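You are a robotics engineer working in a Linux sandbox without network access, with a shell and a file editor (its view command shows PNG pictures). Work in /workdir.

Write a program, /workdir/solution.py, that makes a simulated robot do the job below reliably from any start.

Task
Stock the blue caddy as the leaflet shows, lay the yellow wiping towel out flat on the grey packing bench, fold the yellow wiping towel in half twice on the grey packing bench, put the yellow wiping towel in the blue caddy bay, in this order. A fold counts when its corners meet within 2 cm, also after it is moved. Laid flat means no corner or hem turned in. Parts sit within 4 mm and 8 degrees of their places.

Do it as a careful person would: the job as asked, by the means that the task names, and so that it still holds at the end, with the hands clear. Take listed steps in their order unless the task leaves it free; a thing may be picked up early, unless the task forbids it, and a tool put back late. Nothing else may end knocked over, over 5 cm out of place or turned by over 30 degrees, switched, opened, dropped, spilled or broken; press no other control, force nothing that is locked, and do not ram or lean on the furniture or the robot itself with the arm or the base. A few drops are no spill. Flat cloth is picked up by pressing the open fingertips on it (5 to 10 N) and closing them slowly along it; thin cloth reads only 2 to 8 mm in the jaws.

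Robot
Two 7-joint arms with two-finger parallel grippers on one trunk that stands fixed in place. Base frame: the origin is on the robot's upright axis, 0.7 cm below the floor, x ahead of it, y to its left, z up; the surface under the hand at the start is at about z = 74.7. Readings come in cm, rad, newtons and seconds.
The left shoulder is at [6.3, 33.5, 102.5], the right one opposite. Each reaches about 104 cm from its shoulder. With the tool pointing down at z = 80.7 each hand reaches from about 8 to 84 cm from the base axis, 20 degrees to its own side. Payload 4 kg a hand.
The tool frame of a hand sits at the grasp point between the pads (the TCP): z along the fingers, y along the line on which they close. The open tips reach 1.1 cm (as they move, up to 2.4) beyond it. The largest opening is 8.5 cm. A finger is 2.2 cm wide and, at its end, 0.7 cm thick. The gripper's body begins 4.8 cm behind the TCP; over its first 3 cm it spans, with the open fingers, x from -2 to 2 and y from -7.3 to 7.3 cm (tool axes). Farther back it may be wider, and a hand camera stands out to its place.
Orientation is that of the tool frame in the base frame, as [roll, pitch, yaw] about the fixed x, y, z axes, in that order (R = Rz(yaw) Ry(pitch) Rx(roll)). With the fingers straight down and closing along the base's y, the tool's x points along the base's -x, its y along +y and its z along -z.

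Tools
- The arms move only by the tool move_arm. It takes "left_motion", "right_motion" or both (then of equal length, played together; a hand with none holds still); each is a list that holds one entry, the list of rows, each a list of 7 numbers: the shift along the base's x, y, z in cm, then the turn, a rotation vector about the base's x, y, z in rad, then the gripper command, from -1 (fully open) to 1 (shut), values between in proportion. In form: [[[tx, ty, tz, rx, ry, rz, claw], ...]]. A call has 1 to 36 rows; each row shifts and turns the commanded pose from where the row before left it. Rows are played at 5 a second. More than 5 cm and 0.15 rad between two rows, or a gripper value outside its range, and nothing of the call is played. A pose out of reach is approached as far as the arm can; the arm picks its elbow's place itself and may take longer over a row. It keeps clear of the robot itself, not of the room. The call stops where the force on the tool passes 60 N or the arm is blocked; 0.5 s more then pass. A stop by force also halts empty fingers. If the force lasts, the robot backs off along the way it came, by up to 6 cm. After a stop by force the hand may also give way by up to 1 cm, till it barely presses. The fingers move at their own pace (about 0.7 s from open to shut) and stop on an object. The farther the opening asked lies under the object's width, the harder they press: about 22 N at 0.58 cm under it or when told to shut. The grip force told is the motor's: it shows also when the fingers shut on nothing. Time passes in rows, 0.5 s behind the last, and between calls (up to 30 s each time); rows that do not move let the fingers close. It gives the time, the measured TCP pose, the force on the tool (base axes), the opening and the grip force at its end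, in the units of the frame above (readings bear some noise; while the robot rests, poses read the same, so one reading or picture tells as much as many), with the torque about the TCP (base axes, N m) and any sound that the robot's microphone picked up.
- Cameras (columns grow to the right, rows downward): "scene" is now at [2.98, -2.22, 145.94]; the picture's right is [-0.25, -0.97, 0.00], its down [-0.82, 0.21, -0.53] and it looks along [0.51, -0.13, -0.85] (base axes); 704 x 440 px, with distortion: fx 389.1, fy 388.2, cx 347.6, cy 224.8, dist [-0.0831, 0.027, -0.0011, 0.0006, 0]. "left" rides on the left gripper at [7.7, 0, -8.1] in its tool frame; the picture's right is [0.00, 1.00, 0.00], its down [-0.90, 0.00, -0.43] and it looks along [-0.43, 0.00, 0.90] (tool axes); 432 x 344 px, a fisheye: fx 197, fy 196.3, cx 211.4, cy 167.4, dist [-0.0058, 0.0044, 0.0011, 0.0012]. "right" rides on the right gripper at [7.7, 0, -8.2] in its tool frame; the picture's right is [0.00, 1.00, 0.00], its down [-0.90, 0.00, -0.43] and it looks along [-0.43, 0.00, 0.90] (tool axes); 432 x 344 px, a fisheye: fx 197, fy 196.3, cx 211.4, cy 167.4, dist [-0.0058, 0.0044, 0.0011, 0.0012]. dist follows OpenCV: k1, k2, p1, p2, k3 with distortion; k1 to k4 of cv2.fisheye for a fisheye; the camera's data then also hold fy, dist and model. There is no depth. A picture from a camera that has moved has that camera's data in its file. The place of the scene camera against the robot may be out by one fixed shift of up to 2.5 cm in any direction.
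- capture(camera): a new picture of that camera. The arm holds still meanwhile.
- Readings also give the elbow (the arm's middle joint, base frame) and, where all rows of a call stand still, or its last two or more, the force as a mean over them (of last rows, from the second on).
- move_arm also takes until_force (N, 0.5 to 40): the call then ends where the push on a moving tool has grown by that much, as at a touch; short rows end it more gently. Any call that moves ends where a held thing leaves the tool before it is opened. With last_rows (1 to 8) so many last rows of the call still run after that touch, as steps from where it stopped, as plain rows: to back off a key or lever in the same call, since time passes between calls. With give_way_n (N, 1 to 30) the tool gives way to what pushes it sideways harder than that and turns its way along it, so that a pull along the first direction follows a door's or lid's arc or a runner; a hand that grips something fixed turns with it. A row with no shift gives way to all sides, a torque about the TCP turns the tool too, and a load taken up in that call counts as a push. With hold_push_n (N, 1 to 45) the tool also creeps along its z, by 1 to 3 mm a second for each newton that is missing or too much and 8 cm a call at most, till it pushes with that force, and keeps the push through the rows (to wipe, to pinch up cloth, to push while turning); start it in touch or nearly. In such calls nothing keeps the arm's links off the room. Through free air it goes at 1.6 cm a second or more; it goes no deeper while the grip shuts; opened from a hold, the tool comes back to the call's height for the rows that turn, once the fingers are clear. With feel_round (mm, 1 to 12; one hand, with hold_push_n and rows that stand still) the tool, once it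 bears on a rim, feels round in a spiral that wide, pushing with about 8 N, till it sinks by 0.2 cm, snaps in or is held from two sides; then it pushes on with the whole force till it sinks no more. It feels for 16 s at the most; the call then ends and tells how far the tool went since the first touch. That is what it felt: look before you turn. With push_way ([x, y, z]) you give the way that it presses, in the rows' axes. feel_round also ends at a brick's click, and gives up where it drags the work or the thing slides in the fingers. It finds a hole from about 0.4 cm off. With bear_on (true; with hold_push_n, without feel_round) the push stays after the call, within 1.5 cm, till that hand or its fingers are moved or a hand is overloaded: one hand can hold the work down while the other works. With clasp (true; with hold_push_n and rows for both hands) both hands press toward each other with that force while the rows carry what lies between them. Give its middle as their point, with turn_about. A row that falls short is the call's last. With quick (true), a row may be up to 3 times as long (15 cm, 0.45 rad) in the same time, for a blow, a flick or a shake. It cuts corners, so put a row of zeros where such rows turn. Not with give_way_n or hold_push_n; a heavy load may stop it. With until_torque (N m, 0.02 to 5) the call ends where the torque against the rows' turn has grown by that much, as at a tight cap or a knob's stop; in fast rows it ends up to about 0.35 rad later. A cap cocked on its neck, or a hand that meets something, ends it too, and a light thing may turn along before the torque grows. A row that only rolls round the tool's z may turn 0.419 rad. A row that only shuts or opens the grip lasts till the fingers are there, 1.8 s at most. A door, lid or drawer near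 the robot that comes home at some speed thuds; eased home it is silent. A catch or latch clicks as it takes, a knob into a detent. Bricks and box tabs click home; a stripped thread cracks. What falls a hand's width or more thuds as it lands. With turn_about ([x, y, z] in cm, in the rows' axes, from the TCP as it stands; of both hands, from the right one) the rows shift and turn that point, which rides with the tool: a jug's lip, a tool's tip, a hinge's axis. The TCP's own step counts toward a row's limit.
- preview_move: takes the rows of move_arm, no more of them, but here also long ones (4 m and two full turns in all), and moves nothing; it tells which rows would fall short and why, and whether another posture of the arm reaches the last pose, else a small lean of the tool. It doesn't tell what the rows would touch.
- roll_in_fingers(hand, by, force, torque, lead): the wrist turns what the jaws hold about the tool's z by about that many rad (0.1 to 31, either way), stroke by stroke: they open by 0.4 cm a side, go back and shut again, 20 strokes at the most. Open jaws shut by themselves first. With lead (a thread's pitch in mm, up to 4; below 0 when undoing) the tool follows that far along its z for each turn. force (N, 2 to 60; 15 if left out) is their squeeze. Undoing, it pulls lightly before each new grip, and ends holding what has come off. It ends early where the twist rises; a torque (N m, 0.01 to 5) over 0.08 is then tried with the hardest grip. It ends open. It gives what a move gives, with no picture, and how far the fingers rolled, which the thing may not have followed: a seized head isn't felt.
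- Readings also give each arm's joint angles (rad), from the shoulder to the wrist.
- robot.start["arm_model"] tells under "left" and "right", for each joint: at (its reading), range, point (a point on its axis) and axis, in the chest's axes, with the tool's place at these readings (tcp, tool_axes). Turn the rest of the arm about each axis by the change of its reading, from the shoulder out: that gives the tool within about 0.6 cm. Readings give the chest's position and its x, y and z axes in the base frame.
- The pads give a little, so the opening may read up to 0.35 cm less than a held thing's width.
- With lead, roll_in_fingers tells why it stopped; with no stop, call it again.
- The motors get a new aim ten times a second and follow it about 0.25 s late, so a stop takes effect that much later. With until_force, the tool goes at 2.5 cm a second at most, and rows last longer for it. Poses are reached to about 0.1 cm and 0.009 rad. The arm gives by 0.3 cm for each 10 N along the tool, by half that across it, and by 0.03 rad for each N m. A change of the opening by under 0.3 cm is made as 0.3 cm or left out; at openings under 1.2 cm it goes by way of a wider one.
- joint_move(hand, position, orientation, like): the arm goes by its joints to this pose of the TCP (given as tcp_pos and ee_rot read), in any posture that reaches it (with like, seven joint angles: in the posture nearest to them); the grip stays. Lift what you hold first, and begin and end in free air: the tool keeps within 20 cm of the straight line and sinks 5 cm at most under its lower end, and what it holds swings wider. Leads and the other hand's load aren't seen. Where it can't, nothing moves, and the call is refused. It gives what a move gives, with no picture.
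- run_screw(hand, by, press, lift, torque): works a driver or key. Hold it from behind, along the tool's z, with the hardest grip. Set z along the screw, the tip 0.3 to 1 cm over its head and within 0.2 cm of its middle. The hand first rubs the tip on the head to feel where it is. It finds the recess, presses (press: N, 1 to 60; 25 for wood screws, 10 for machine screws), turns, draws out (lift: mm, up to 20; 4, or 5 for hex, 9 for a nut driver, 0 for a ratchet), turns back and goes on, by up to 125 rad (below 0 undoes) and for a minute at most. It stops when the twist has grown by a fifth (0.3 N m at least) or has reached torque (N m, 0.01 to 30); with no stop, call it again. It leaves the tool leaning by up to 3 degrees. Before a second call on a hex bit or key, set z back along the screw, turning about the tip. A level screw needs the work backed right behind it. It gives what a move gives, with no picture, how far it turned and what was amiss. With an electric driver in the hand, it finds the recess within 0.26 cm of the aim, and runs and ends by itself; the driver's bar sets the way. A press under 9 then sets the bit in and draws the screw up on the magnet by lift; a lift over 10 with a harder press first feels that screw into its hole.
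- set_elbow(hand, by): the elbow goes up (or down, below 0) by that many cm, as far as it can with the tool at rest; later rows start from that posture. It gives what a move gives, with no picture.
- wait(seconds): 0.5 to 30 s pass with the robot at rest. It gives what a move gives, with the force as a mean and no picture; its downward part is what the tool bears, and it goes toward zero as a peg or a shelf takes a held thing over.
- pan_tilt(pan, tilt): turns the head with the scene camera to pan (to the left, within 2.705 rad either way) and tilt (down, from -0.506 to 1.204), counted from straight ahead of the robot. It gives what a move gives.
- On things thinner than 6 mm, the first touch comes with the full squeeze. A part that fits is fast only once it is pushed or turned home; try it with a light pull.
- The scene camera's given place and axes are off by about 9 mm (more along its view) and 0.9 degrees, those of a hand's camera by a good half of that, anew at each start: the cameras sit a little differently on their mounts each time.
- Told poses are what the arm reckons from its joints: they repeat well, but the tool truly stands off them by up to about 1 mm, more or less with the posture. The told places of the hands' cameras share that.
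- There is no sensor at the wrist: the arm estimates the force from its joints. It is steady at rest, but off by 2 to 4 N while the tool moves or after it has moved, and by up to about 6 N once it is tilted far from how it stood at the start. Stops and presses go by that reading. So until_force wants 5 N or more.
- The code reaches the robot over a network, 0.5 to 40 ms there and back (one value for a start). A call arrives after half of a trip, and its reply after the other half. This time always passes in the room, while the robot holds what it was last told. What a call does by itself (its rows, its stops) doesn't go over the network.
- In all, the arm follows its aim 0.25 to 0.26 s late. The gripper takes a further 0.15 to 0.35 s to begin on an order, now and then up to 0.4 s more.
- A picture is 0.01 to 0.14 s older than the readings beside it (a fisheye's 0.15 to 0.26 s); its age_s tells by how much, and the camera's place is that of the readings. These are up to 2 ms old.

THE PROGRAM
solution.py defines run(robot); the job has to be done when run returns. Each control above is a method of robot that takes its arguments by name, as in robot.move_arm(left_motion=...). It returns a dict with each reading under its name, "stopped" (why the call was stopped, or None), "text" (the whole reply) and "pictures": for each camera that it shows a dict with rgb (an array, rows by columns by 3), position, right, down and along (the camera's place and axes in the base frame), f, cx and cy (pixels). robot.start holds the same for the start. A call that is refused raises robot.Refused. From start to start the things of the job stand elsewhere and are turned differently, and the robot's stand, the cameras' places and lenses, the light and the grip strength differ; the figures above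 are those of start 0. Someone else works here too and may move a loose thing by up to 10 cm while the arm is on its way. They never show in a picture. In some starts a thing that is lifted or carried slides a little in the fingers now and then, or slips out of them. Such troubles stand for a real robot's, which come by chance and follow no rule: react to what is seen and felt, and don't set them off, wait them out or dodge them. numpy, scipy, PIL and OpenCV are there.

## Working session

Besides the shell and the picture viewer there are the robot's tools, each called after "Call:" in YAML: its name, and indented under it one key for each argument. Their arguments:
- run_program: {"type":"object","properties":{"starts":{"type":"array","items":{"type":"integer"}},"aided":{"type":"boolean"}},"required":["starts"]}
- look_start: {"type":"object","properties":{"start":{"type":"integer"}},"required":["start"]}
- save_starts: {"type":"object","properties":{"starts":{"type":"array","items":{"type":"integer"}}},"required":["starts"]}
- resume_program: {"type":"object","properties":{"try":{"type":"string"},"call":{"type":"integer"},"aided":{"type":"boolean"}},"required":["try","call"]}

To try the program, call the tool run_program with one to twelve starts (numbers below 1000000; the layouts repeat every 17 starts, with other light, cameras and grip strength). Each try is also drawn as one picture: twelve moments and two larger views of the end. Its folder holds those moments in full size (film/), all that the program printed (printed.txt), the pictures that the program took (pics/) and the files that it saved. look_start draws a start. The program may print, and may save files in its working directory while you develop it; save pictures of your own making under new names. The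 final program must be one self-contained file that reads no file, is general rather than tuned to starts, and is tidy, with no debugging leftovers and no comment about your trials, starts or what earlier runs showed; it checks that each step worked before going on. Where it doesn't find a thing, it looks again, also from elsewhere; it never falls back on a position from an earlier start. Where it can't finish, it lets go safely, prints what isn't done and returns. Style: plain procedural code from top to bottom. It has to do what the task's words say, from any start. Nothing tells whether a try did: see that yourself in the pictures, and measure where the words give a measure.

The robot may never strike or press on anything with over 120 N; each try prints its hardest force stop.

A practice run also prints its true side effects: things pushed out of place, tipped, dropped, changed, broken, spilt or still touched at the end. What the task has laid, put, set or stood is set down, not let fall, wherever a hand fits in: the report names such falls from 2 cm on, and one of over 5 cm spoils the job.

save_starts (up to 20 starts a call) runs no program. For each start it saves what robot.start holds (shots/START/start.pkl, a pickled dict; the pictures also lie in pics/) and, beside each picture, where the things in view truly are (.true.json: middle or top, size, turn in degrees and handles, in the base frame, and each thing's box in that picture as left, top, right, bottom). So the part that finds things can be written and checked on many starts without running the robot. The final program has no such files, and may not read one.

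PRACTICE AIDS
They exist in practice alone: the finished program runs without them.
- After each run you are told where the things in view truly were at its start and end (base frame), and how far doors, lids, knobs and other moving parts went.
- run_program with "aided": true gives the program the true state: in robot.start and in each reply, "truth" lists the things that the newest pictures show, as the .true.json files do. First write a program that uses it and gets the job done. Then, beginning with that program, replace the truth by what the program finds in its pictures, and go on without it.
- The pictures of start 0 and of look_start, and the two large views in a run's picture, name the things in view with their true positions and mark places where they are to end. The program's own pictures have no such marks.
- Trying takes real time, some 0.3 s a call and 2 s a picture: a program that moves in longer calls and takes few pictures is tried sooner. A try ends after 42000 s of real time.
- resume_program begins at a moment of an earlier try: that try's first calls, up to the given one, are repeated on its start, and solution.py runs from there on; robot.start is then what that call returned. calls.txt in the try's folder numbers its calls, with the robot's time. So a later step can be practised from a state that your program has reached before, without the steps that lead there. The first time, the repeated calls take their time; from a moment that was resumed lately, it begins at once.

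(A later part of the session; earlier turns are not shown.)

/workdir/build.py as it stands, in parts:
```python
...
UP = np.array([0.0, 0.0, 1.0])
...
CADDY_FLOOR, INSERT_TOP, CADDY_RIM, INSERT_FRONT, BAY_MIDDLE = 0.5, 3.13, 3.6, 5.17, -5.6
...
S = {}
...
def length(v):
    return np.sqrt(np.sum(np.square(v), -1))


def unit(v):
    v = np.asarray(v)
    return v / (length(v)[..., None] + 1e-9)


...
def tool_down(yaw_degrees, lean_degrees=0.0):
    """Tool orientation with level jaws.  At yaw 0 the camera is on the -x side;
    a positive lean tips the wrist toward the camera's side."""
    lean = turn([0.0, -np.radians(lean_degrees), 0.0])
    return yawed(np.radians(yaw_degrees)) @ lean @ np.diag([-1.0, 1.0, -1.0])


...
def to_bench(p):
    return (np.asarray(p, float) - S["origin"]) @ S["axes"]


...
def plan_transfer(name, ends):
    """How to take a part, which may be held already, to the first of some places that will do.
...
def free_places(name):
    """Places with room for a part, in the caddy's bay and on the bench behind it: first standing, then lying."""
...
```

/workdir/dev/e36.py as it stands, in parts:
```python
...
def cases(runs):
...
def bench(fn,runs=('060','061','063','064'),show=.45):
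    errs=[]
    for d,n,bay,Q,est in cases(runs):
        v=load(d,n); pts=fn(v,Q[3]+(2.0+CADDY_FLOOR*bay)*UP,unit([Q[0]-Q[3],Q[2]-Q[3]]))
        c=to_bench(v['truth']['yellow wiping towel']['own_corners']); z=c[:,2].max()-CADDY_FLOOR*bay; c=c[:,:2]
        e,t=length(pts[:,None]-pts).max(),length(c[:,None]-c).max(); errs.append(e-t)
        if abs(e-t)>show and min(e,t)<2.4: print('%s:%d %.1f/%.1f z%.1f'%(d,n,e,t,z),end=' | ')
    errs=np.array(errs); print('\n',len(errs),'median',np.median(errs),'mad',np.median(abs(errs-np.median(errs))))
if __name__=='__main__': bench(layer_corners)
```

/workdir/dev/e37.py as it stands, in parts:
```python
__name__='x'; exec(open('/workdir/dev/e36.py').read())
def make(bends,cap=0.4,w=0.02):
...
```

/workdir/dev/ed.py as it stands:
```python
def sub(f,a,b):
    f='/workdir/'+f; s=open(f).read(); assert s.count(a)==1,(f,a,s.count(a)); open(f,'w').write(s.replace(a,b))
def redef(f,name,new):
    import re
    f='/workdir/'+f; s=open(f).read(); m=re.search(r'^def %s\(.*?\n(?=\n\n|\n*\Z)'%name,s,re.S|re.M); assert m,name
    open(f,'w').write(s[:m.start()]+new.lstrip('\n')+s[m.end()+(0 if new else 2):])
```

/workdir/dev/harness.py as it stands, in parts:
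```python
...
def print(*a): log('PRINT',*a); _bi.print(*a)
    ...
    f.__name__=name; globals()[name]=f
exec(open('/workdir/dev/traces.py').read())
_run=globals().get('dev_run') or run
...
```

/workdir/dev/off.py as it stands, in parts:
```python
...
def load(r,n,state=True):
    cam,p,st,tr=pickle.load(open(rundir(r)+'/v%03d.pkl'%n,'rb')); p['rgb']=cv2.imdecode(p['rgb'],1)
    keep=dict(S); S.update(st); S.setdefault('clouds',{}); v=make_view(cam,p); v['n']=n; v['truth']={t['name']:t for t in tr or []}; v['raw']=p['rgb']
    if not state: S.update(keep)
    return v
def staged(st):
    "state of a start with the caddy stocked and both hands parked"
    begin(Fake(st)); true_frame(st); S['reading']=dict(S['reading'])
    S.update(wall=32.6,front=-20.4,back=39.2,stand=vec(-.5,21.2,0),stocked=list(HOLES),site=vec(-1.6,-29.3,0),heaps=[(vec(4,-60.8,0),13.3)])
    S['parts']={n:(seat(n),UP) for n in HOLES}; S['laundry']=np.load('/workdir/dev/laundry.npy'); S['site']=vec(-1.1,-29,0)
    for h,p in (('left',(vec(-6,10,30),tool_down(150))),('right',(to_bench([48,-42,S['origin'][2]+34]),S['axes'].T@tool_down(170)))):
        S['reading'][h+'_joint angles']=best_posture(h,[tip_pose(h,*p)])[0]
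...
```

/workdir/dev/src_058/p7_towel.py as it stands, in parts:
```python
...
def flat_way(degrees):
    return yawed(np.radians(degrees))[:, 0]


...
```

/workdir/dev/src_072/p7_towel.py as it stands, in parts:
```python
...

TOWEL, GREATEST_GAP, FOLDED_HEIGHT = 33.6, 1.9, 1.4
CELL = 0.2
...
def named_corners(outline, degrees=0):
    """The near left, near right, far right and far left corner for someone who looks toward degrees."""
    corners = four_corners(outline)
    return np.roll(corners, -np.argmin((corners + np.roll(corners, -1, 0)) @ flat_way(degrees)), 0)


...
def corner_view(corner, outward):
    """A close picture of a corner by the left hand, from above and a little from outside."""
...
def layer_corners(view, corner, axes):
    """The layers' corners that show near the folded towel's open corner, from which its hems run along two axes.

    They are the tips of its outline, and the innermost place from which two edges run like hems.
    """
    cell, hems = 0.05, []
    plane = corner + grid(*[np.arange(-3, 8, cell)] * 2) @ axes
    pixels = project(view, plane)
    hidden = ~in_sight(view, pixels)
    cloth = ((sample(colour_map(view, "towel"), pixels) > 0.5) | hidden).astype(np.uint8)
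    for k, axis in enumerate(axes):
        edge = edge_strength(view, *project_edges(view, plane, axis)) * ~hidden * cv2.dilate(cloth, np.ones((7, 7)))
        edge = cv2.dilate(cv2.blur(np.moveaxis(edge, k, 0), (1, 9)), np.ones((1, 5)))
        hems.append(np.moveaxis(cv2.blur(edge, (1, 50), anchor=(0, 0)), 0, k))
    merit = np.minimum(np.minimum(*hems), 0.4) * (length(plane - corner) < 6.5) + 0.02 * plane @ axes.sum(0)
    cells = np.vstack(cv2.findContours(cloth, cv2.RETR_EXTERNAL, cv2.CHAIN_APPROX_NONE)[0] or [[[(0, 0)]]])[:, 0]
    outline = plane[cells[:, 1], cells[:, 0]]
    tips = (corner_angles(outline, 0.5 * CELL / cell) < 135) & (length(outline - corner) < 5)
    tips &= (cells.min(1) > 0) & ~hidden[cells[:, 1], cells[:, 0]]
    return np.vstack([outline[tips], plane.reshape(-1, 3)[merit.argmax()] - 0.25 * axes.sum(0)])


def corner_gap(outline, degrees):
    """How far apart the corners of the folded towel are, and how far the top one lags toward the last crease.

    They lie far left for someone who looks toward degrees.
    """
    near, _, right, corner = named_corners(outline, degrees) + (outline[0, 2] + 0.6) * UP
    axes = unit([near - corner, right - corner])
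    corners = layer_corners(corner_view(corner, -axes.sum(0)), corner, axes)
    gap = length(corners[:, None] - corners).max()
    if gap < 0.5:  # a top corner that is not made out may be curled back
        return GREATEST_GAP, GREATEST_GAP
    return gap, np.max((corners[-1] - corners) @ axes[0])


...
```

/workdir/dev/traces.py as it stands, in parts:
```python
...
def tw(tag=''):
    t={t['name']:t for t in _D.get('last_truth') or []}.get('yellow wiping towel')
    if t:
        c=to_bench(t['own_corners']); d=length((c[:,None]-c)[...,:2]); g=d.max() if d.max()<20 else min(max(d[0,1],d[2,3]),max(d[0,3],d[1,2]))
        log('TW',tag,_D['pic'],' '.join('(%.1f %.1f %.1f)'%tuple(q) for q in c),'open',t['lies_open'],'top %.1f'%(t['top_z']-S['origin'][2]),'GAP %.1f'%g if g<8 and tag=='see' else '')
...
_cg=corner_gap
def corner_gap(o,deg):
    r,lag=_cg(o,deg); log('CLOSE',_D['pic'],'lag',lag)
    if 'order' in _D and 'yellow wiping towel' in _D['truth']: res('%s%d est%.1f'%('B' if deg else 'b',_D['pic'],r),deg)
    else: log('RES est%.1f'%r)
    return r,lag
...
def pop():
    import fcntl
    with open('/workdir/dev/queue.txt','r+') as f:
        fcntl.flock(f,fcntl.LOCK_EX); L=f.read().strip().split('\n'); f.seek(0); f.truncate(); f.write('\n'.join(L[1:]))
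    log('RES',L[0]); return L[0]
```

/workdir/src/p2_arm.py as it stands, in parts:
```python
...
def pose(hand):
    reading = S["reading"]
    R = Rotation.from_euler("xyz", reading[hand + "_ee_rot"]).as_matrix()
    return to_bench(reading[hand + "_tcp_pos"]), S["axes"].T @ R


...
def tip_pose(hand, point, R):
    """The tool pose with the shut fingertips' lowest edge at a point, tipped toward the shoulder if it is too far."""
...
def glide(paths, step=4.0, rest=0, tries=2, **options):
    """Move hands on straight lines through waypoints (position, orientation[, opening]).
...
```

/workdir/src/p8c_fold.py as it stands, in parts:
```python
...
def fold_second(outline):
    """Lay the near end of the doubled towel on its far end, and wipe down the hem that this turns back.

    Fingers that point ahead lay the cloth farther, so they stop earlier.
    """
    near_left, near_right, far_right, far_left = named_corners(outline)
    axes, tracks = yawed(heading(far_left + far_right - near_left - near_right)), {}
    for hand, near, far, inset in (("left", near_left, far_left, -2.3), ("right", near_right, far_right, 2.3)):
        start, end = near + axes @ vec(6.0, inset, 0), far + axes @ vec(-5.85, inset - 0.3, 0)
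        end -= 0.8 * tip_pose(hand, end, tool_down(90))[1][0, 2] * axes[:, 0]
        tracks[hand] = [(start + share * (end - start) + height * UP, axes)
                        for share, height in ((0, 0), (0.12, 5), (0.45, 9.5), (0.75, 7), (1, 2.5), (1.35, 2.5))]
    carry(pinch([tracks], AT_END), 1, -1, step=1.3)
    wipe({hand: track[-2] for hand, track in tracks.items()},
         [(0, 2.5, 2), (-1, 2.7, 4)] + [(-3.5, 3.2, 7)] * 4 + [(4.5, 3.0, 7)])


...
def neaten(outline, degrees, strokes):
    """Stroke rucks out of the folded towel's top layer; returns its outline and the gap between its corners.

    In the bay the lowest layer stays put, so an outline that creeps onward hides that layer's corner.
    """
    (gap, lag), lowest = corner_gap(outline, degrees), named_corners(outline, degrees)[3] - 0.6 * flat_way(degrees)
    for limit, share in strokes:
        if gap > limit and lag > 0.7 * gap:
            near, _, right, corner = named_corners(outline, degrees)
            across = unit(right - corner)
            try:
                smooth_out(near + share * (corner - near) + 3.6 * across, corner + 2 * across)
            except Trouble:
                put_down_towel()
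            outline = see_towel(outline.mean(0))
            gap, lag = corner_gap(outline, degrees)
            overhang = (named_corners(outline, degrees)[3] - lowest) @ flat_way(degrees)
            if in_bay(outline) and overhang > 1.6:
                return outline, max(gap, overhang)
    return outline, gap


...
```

View /workdir/v/a.png

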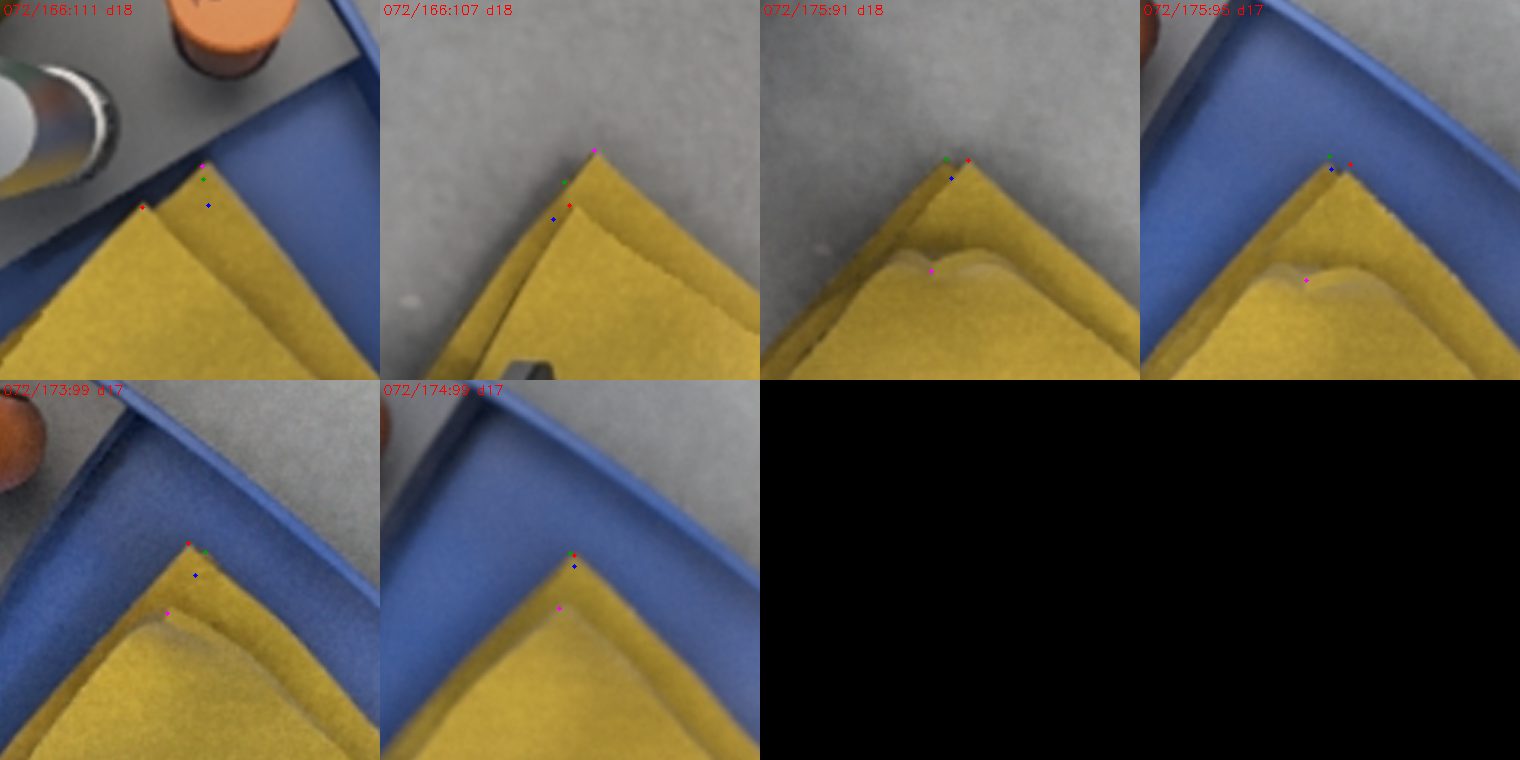

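```bash
cd /workdir && python3 - <<'E'
exec(open('/workdir/dev/ed.py').read())
sub('src/p7_towel.py','''    cells = np.vstack(cv2.findContours(cloth, cv2.RETR_EXTERNAL, cv2.CHAIN_APPROX_NONE)[0] or [[[(0, 0)]]])[:, 0]
''','''    contours = cv2.findContours(cloth, cv2.RETR_EXTERNAL, cv2.CHAIN_APPROX_NONE)[0]
    cells = max(contours, key=cv2.contourArea, default=np.zeros((1, 1, 2), int))[:, 0]
''')
redef('src/p7_towel.py','corner_gap','''def corner_gap(outline, degrees, wary):
    """How far apart the corners of the folded towel are, and how far the top one lags toward the last crease.

    They lie far left for someone who looks toward degrees.  If wary, a top corner that is not made
    out counts as curled back.
    """
    near, _, right, corner = named_corners(outline, degrees) + (outline[0, 2] + 0.6) * UP
    axes = unit([near - corner, right - corner])
    corners = layer_corners(corner_view(corner, -axes.sum(0)), corner, axes)
    lag = np.max((corners[-1] - corners) @ axes[0])
    lag = CURLED if wary and lag < 0.2 else lag
    return max(length(corners[:, None] - corners).max(), lag), lag
''')
sub('src/p7_towel.py','TOWEL, GREATEST_GAP, FOLDED_HEIGHT = 33.6, 1.9, 1.4','TOWEL, GREATEST_GAP, CURLED, FOLDED_HEIGHT = 33.6, 1.9, 2.3, 1.4')
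sub('src/p8c_fold.py','''    (gap, lag), lowest = corner_gap(outline, degrees), named_corners(outline, degrees)[3] - 0.6 * flat_way(degrees)
''','''    lowest = named_corners(outline, degrees)[3] - 0.6 * flat_way(degrees)
    gap, lag = corner_gap(outline, degrees, wary=True)
''')
sub('src/p8c_fold.py','''            gap, lag = corner_gap(outline, degrees)
''','''            gap, lag = corner_gap(outline, degrees, wary=lag >= CURLED)
''')
sub('dev/traces.py','''def corner_gap(o,deg):
    r,lag=_cg(o,deg)''','''def corner_gap(o,deg,wary):
    r,lag=_cg(o,deg,wary)''')
E
cat > dev/e48.py <<'E'
exec(open('/workdir/dev/e36.py').read().replace("if __name__=='__main__': bench(layer_corners)",""))
bench(layer_corners,('072','068','069'))
for d,n,bay,Q,est in cases(('060','061','063','064','068','069','072')):
    v=load(d,n); ax=unit([Q[0]-Q[3],Q[2]-Q[3]]); pts=layer_corners(v,Q[3]+(2.0+CADDY_FLOOR*bay)*UP,ax)
    c=to_bench(v['truth']['yellow wiping towel']['own_corners']); lag=np.max((pts[-1]-pts)@ax[0])
    if lag<0.5: print(d,n,bay,'lag %.2f est %.1f true %.1f z %.1f'%(lag,length(pts[:,None]-pts).max(),length((c[:,None]-c)[...,:2]).max(),c[:,2].max()))
E
python3 dev/e48.py
```

```text
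068_start163:104 0.0/1.5 z2.1 | 068_start163:107 0.0/1.3 z2.1 | 069_start149:116 2.7/2.2 z2.0 | 069_start149:151 1.5/2.5 z2.0 | 069_start149:158 1.3/2.1 z2.0 | 069_start30:120 1.7/2.2 z3.4 | 069_start30:130 1.6/2.2 z3.3 | 069_start64:183 1.9/2.4 z2.1 | 072_start115:99 1.3/1.9 z2.3 | 072_start172:127 1.0/1.8 z2.1 | 072_start172:131 1.7/2.3 z2.0 | 072_start172:134 1.3/2.3 z2.0 | 072_start174:89 2.7/1.8 z3.6 | 072_start175:91 0.7/2.8 z4.0 | 072_start175:95 0.6/2.9 z4.0 | 
 102 median -0.09742553736517556 mad 0.18010901879204466
060_start116 96 True lag 0.44 est 1.5 true 2.6 z 2.2
060_start116 99 True lag 0.11 est 0.9 true 3.1 z 2.0
060_start122 105 True lag 0.48 est 2.1 true 2.4 z 3.2
060_start122 108 True lag 0.05 est 2.1 true 2.8 z 3.0
063_start143 122 False lag 0.00 est 0.0 true 2.6 z 3.8
064_start143 4 False lag 0.00 est 0.0 true 2.6 z 3.8
068_start163 104 True lag 0.00 est 0.0 true 1.5 z 2.6
068_start163 107 True lag 0.00 est 0.0 true 1.3 z 2.6
069_start30 130 True lag 0.43 est 1.6 true 2.2 z 3.8
072_start175 91 False lag 0.00 est 0.7 true 2.8 z 4.0
072_start175 95 True lag 0.00 est 0.6 true 2.9 z 4.5
072_start176 104 True lag 0.40 est 0.5 true 0.6 z 2.6
```

```bash
cd /workdir && grep -nE "^(>>|PRINT|HOLD|PLAN|!!|= search|= survey)" runs/072_start171/log.txt | cut -c1-230 | sed -n '/stock_part brush/,$p' | head -40; cat dev/e25.py
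```

```text
343:>> stock_part brush at call 229
345:PLAN brush ([-19.63 15.44 0.01] [0. 0. 1.]) true ([-19.57 15.28 4.36] 0 28.00) hold ([0.95 0. 8.04] [-0.14 0. -0.99] 2.70) to ([ 7.57 -2.68 0.5 ] [0. 0. 1.]) R(-240,8,0) R(45,8,0) 1s
360:HOLD brush True dfoot [0.21 0.21 0.9 ] dax [0. 0.] Terr [-1.17 0.26 -2.77] 16 w 2.56 pic 77
362:!! TROUBLE in insert a hand fell short
363:!! TROUBLE in transfer a hand fell short
364:PRINT brush: a hand fell short; looking again
366:PLAN brush None true ([ 6.48 -2.21 7.86] 16 -36.00) hold ([0.52 0. 7.21] [-0.14 -0. -0.99] 2.70) to ([-3.96 -2.01 0.5 ] [0. 0. 1.]) R(45,9,-0) R(45,8,0) 1s
368:!! NOTE 244 stopped in row 7 (left hand): the force on the tool passed its limit at 109 N (the readings are from after the stop); the commanded pose is now the measured one
369:!! TROUBLE in transfer a move was stopped: stopped in row 7 (left hand): the force on the tool passed its limit at 109 N (the readings are from after the stop); the commanded pose is now the measured one
375:>> survey (brush) at call 249
397:= search_part brush -> ([17.67 -6.14 -0.16] [ 0.01 -0. 1. ] 0.15 0.10) [4.2s]
398:= search_part brush -> ([11.7 30.52 1.78] [-0.97 -0.13 0.18] 0.35 0.09) [54.8s]
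399:= search_part brush -> ([17.66 1.09 5.38] [-0.01 -1. 0.02] 0.19 0.13) [10.0s]
400:= search_part brush -> ([11.62 30.14 2.4 ] [-1. -0.03 0.01] 0.37 0.08) [7.0s]
402:= survey (brush) -> None [80.2s]
404:!! TROUBLE in transfer the brush cannot be reached or has no room round it
405:PRINT brush: the brush cannot be reached or has no room round it; looking again
409:>> survey (brush) at call 272
431:= search_part brush -> ([17.57 -1.97 -0.26] [ 0. -0.01 1. ] 0.18 0.06) [4.7s]
432:= search_part brush -> ([ 2.49 -0.96 1.79] [ 0.02 -1. 0.01] 0.34 0.05) [59.8s]
433:= search_part brush -> ([17.75 -0.33 6.02] [-0.03 -0.95 -0.3 ] 0.23 0.06) [10.6s]
434:= search_part brush -> ([ 2.58 -9.37 1.26] [0.01 0.99 0.12] 0.35 0.05) [11.4s]
436:= survey (brush) -> None [91.0s]
438:!! TROUBLE in transfer the brush cannot be reached or has no room round it
439:PRINT brush: the brush cannot be reached or has no room round it; looking again
443:>> survey (brush) at call 295
465:= search_part brush -> ([17.57 -2.02 0.07] [0.01 0.01 1. ] 0.18 0.08) [4.5s]
466:= search_part brush -> ([ 2.61 30.3 2.14] [-0.99 -0.08 0.1 ] 0.34 0.10) [58.1s]
467:= search_part brush -> ([17.8 1.42 7.08] [-0.04 -0.93 -0.37] 0.24 0.09) [10.9s]
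468:= search_part brush -> ([ 3.14 29.8 3.25] [-0.99 0.04 -0.15] 0.37 0.09) [7.6s]
470:= survey (brush) -> None [85.2s]
472:!! TROUBLE in transfer the brush cannot be reached or has no room round it
473:PRINT brush: the brush cannot be reached or has no room round it; looking again
477:!! TROUBLE in stock_part the brush cannot be reached or has no room round it
478:PRINT Stopped, as the brush cannot be reached or has no room round it. Not done: stocking the brush, folding and stowing the towel.
# python3 dev/e25.py RUN CALL NAME : redo the survey that began at a call
exec(open('/workdir/dev/off.py').read())
r,call,name=sys.argv[1:4]; name=[n for n in HOLES if n.startswith(name)][0]
L=open(rundir(r)+'/log.txt').read(); a=re.search(r'>> survey.* at call %s\n'%call,L).end(); b=L.index('= search_part',a)
ns=[int(x) for x in re.findall(r'pic (\d+) left',L[a:b])]; V=[load(r,n) for n in ns]; t=time.time()
names=[n for n in HOLES if n not in S['parts']]; _s=search_part
def search_part(n,*a):
    f=_s(n,*a)
    if n==name: print('  ',f)
    return f
place_parts(V,names,-18,[name]); T={k:x for v in V for k,x in v['truth'].items()}
for n in names:
    if n in S['parts']: f,ax=S['parts'][n]; print(n,(f+ax*part_height(n)/2-to_bench(T[NAMES[n]]['centre'])).round(1),'%.0f'%np.degrees(np.arccos(ax[2])),T[NAMES[n]]['tilt'],end='; ')
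print('%.0fs'%(time.time()-t))
hold,end,poses=plan_transfer(name,[(seat(name),UP)]*int(stands(S['parts'][name]))+free_places(name)); print(hold,end,poses[1][0],RR(poses[1][1]))
```

```bash
cd /workdir && python3 - <<'E'
exec(open('/workdir/dev/ed.py').read())
redef('src/p7_towel.py','corner_gap','''def corner_gap(outline, degrees):
    """How far apart the corners of the folded towel are, and how far the top one lags toward the last crease.

    They lie far left for someone who looks toward degrees.
    """
    near, _, right, corner = named_corners(outline, degrees) + (outline[0, 2] + 0.6) * UP
    axes = unit([near - corner, right - corner])
    corners = layer_corners(corner_view(corner, -axes.sum(0)), corner, axes)
    gap, lag = length(corners[:, None] - corners).max(), np.max((corners[-1] - corners) @ axes[0])
    if lag < 0.2:  # a top corner that is not made out may be curled back
        return max(gap, CURLED), CURLED
    return gap, lag
''')
sub('src/p8c_fold.py','corner_gap(outline, degrees, wary=True)','corner_gap(outline, degrees)')
sub('src/p8c_fold.py','corner_gap(outline, degrees, wary=lag >= CURLED)','corner_gap(outline, degrees)')
sub('dev/traces.py','''def corner_gap(o,deg,wary):
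    r,lag=_cg(o,deg,wary)''','''def corner_gap(o,deg):
    r,lag=_cg(o,deg)''')
E
python3 - <<'E'
exec(open('/workdir/dev/off.py').read())
for st in (0,3,30,13):
    staged(st)
    print(st,[tip_pose(h,S['site']+[11,y,0],tool_down(90))[1][:,2] for h,y in (('left',8),('right',-5))])
E
./mk.sh "" && awk 'length>120' src/*.py; cp -r src dev/src_073
```

```text
0 [array([ 0.,  0., -1.]), array([ 0.,  0., -1.])]
3 [array([ 0.,  0., -1.]), array([ 0.,  0., -1.])]
30 [array([ 0.48, -0.11, -0.87]), array([ 0.,  0., -1.])]
13 [array([ 0.,  0., -1.]), array([ 0.04,  0.02, -1.  ])]
```

```bash
cd /workdir && sed -i 's/end -= 0.8 \* tip_pose/end -= 1.3 * tip_pose/' src/p8c_fold.py && ./mk.sh "" && cp src/* dev/src_073/ && python3 - <<'E'
exec(open('/workdir/dev/off.py').read())
# dry check of the new glide rule and the held-part planning
load('072_start171',77); S['clouds']={}
S['parts'].pop('brush',None)
hold,end,poses=plan_transfer('brush',free_places('brush')); print(np.array([p[0][2] for p in poses]))
def play(steps,tries,**k): print(np.array([s[0][2] for s in steps['left']]))
glide({'left':poses[2:-2]},step=2.0,rest=1)
glide({'left':[(pose('left')[0]-5*UP,pose('left')[1])]},step=2.0,rest=1)
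E
```

```text
[21.   13.54 15.54 15.54 15.54 15.54 15.54 15.54 15.54 15.54  8.61 21.  ]
[14.54 15.54 15.54 15.54 15.54 15.54 15.54 15.54 15.54 15.54]
[13.35 12.92 12.29 11.67 11.04 10.42  9.79  9.17  8.73  8.54  8.54]
```

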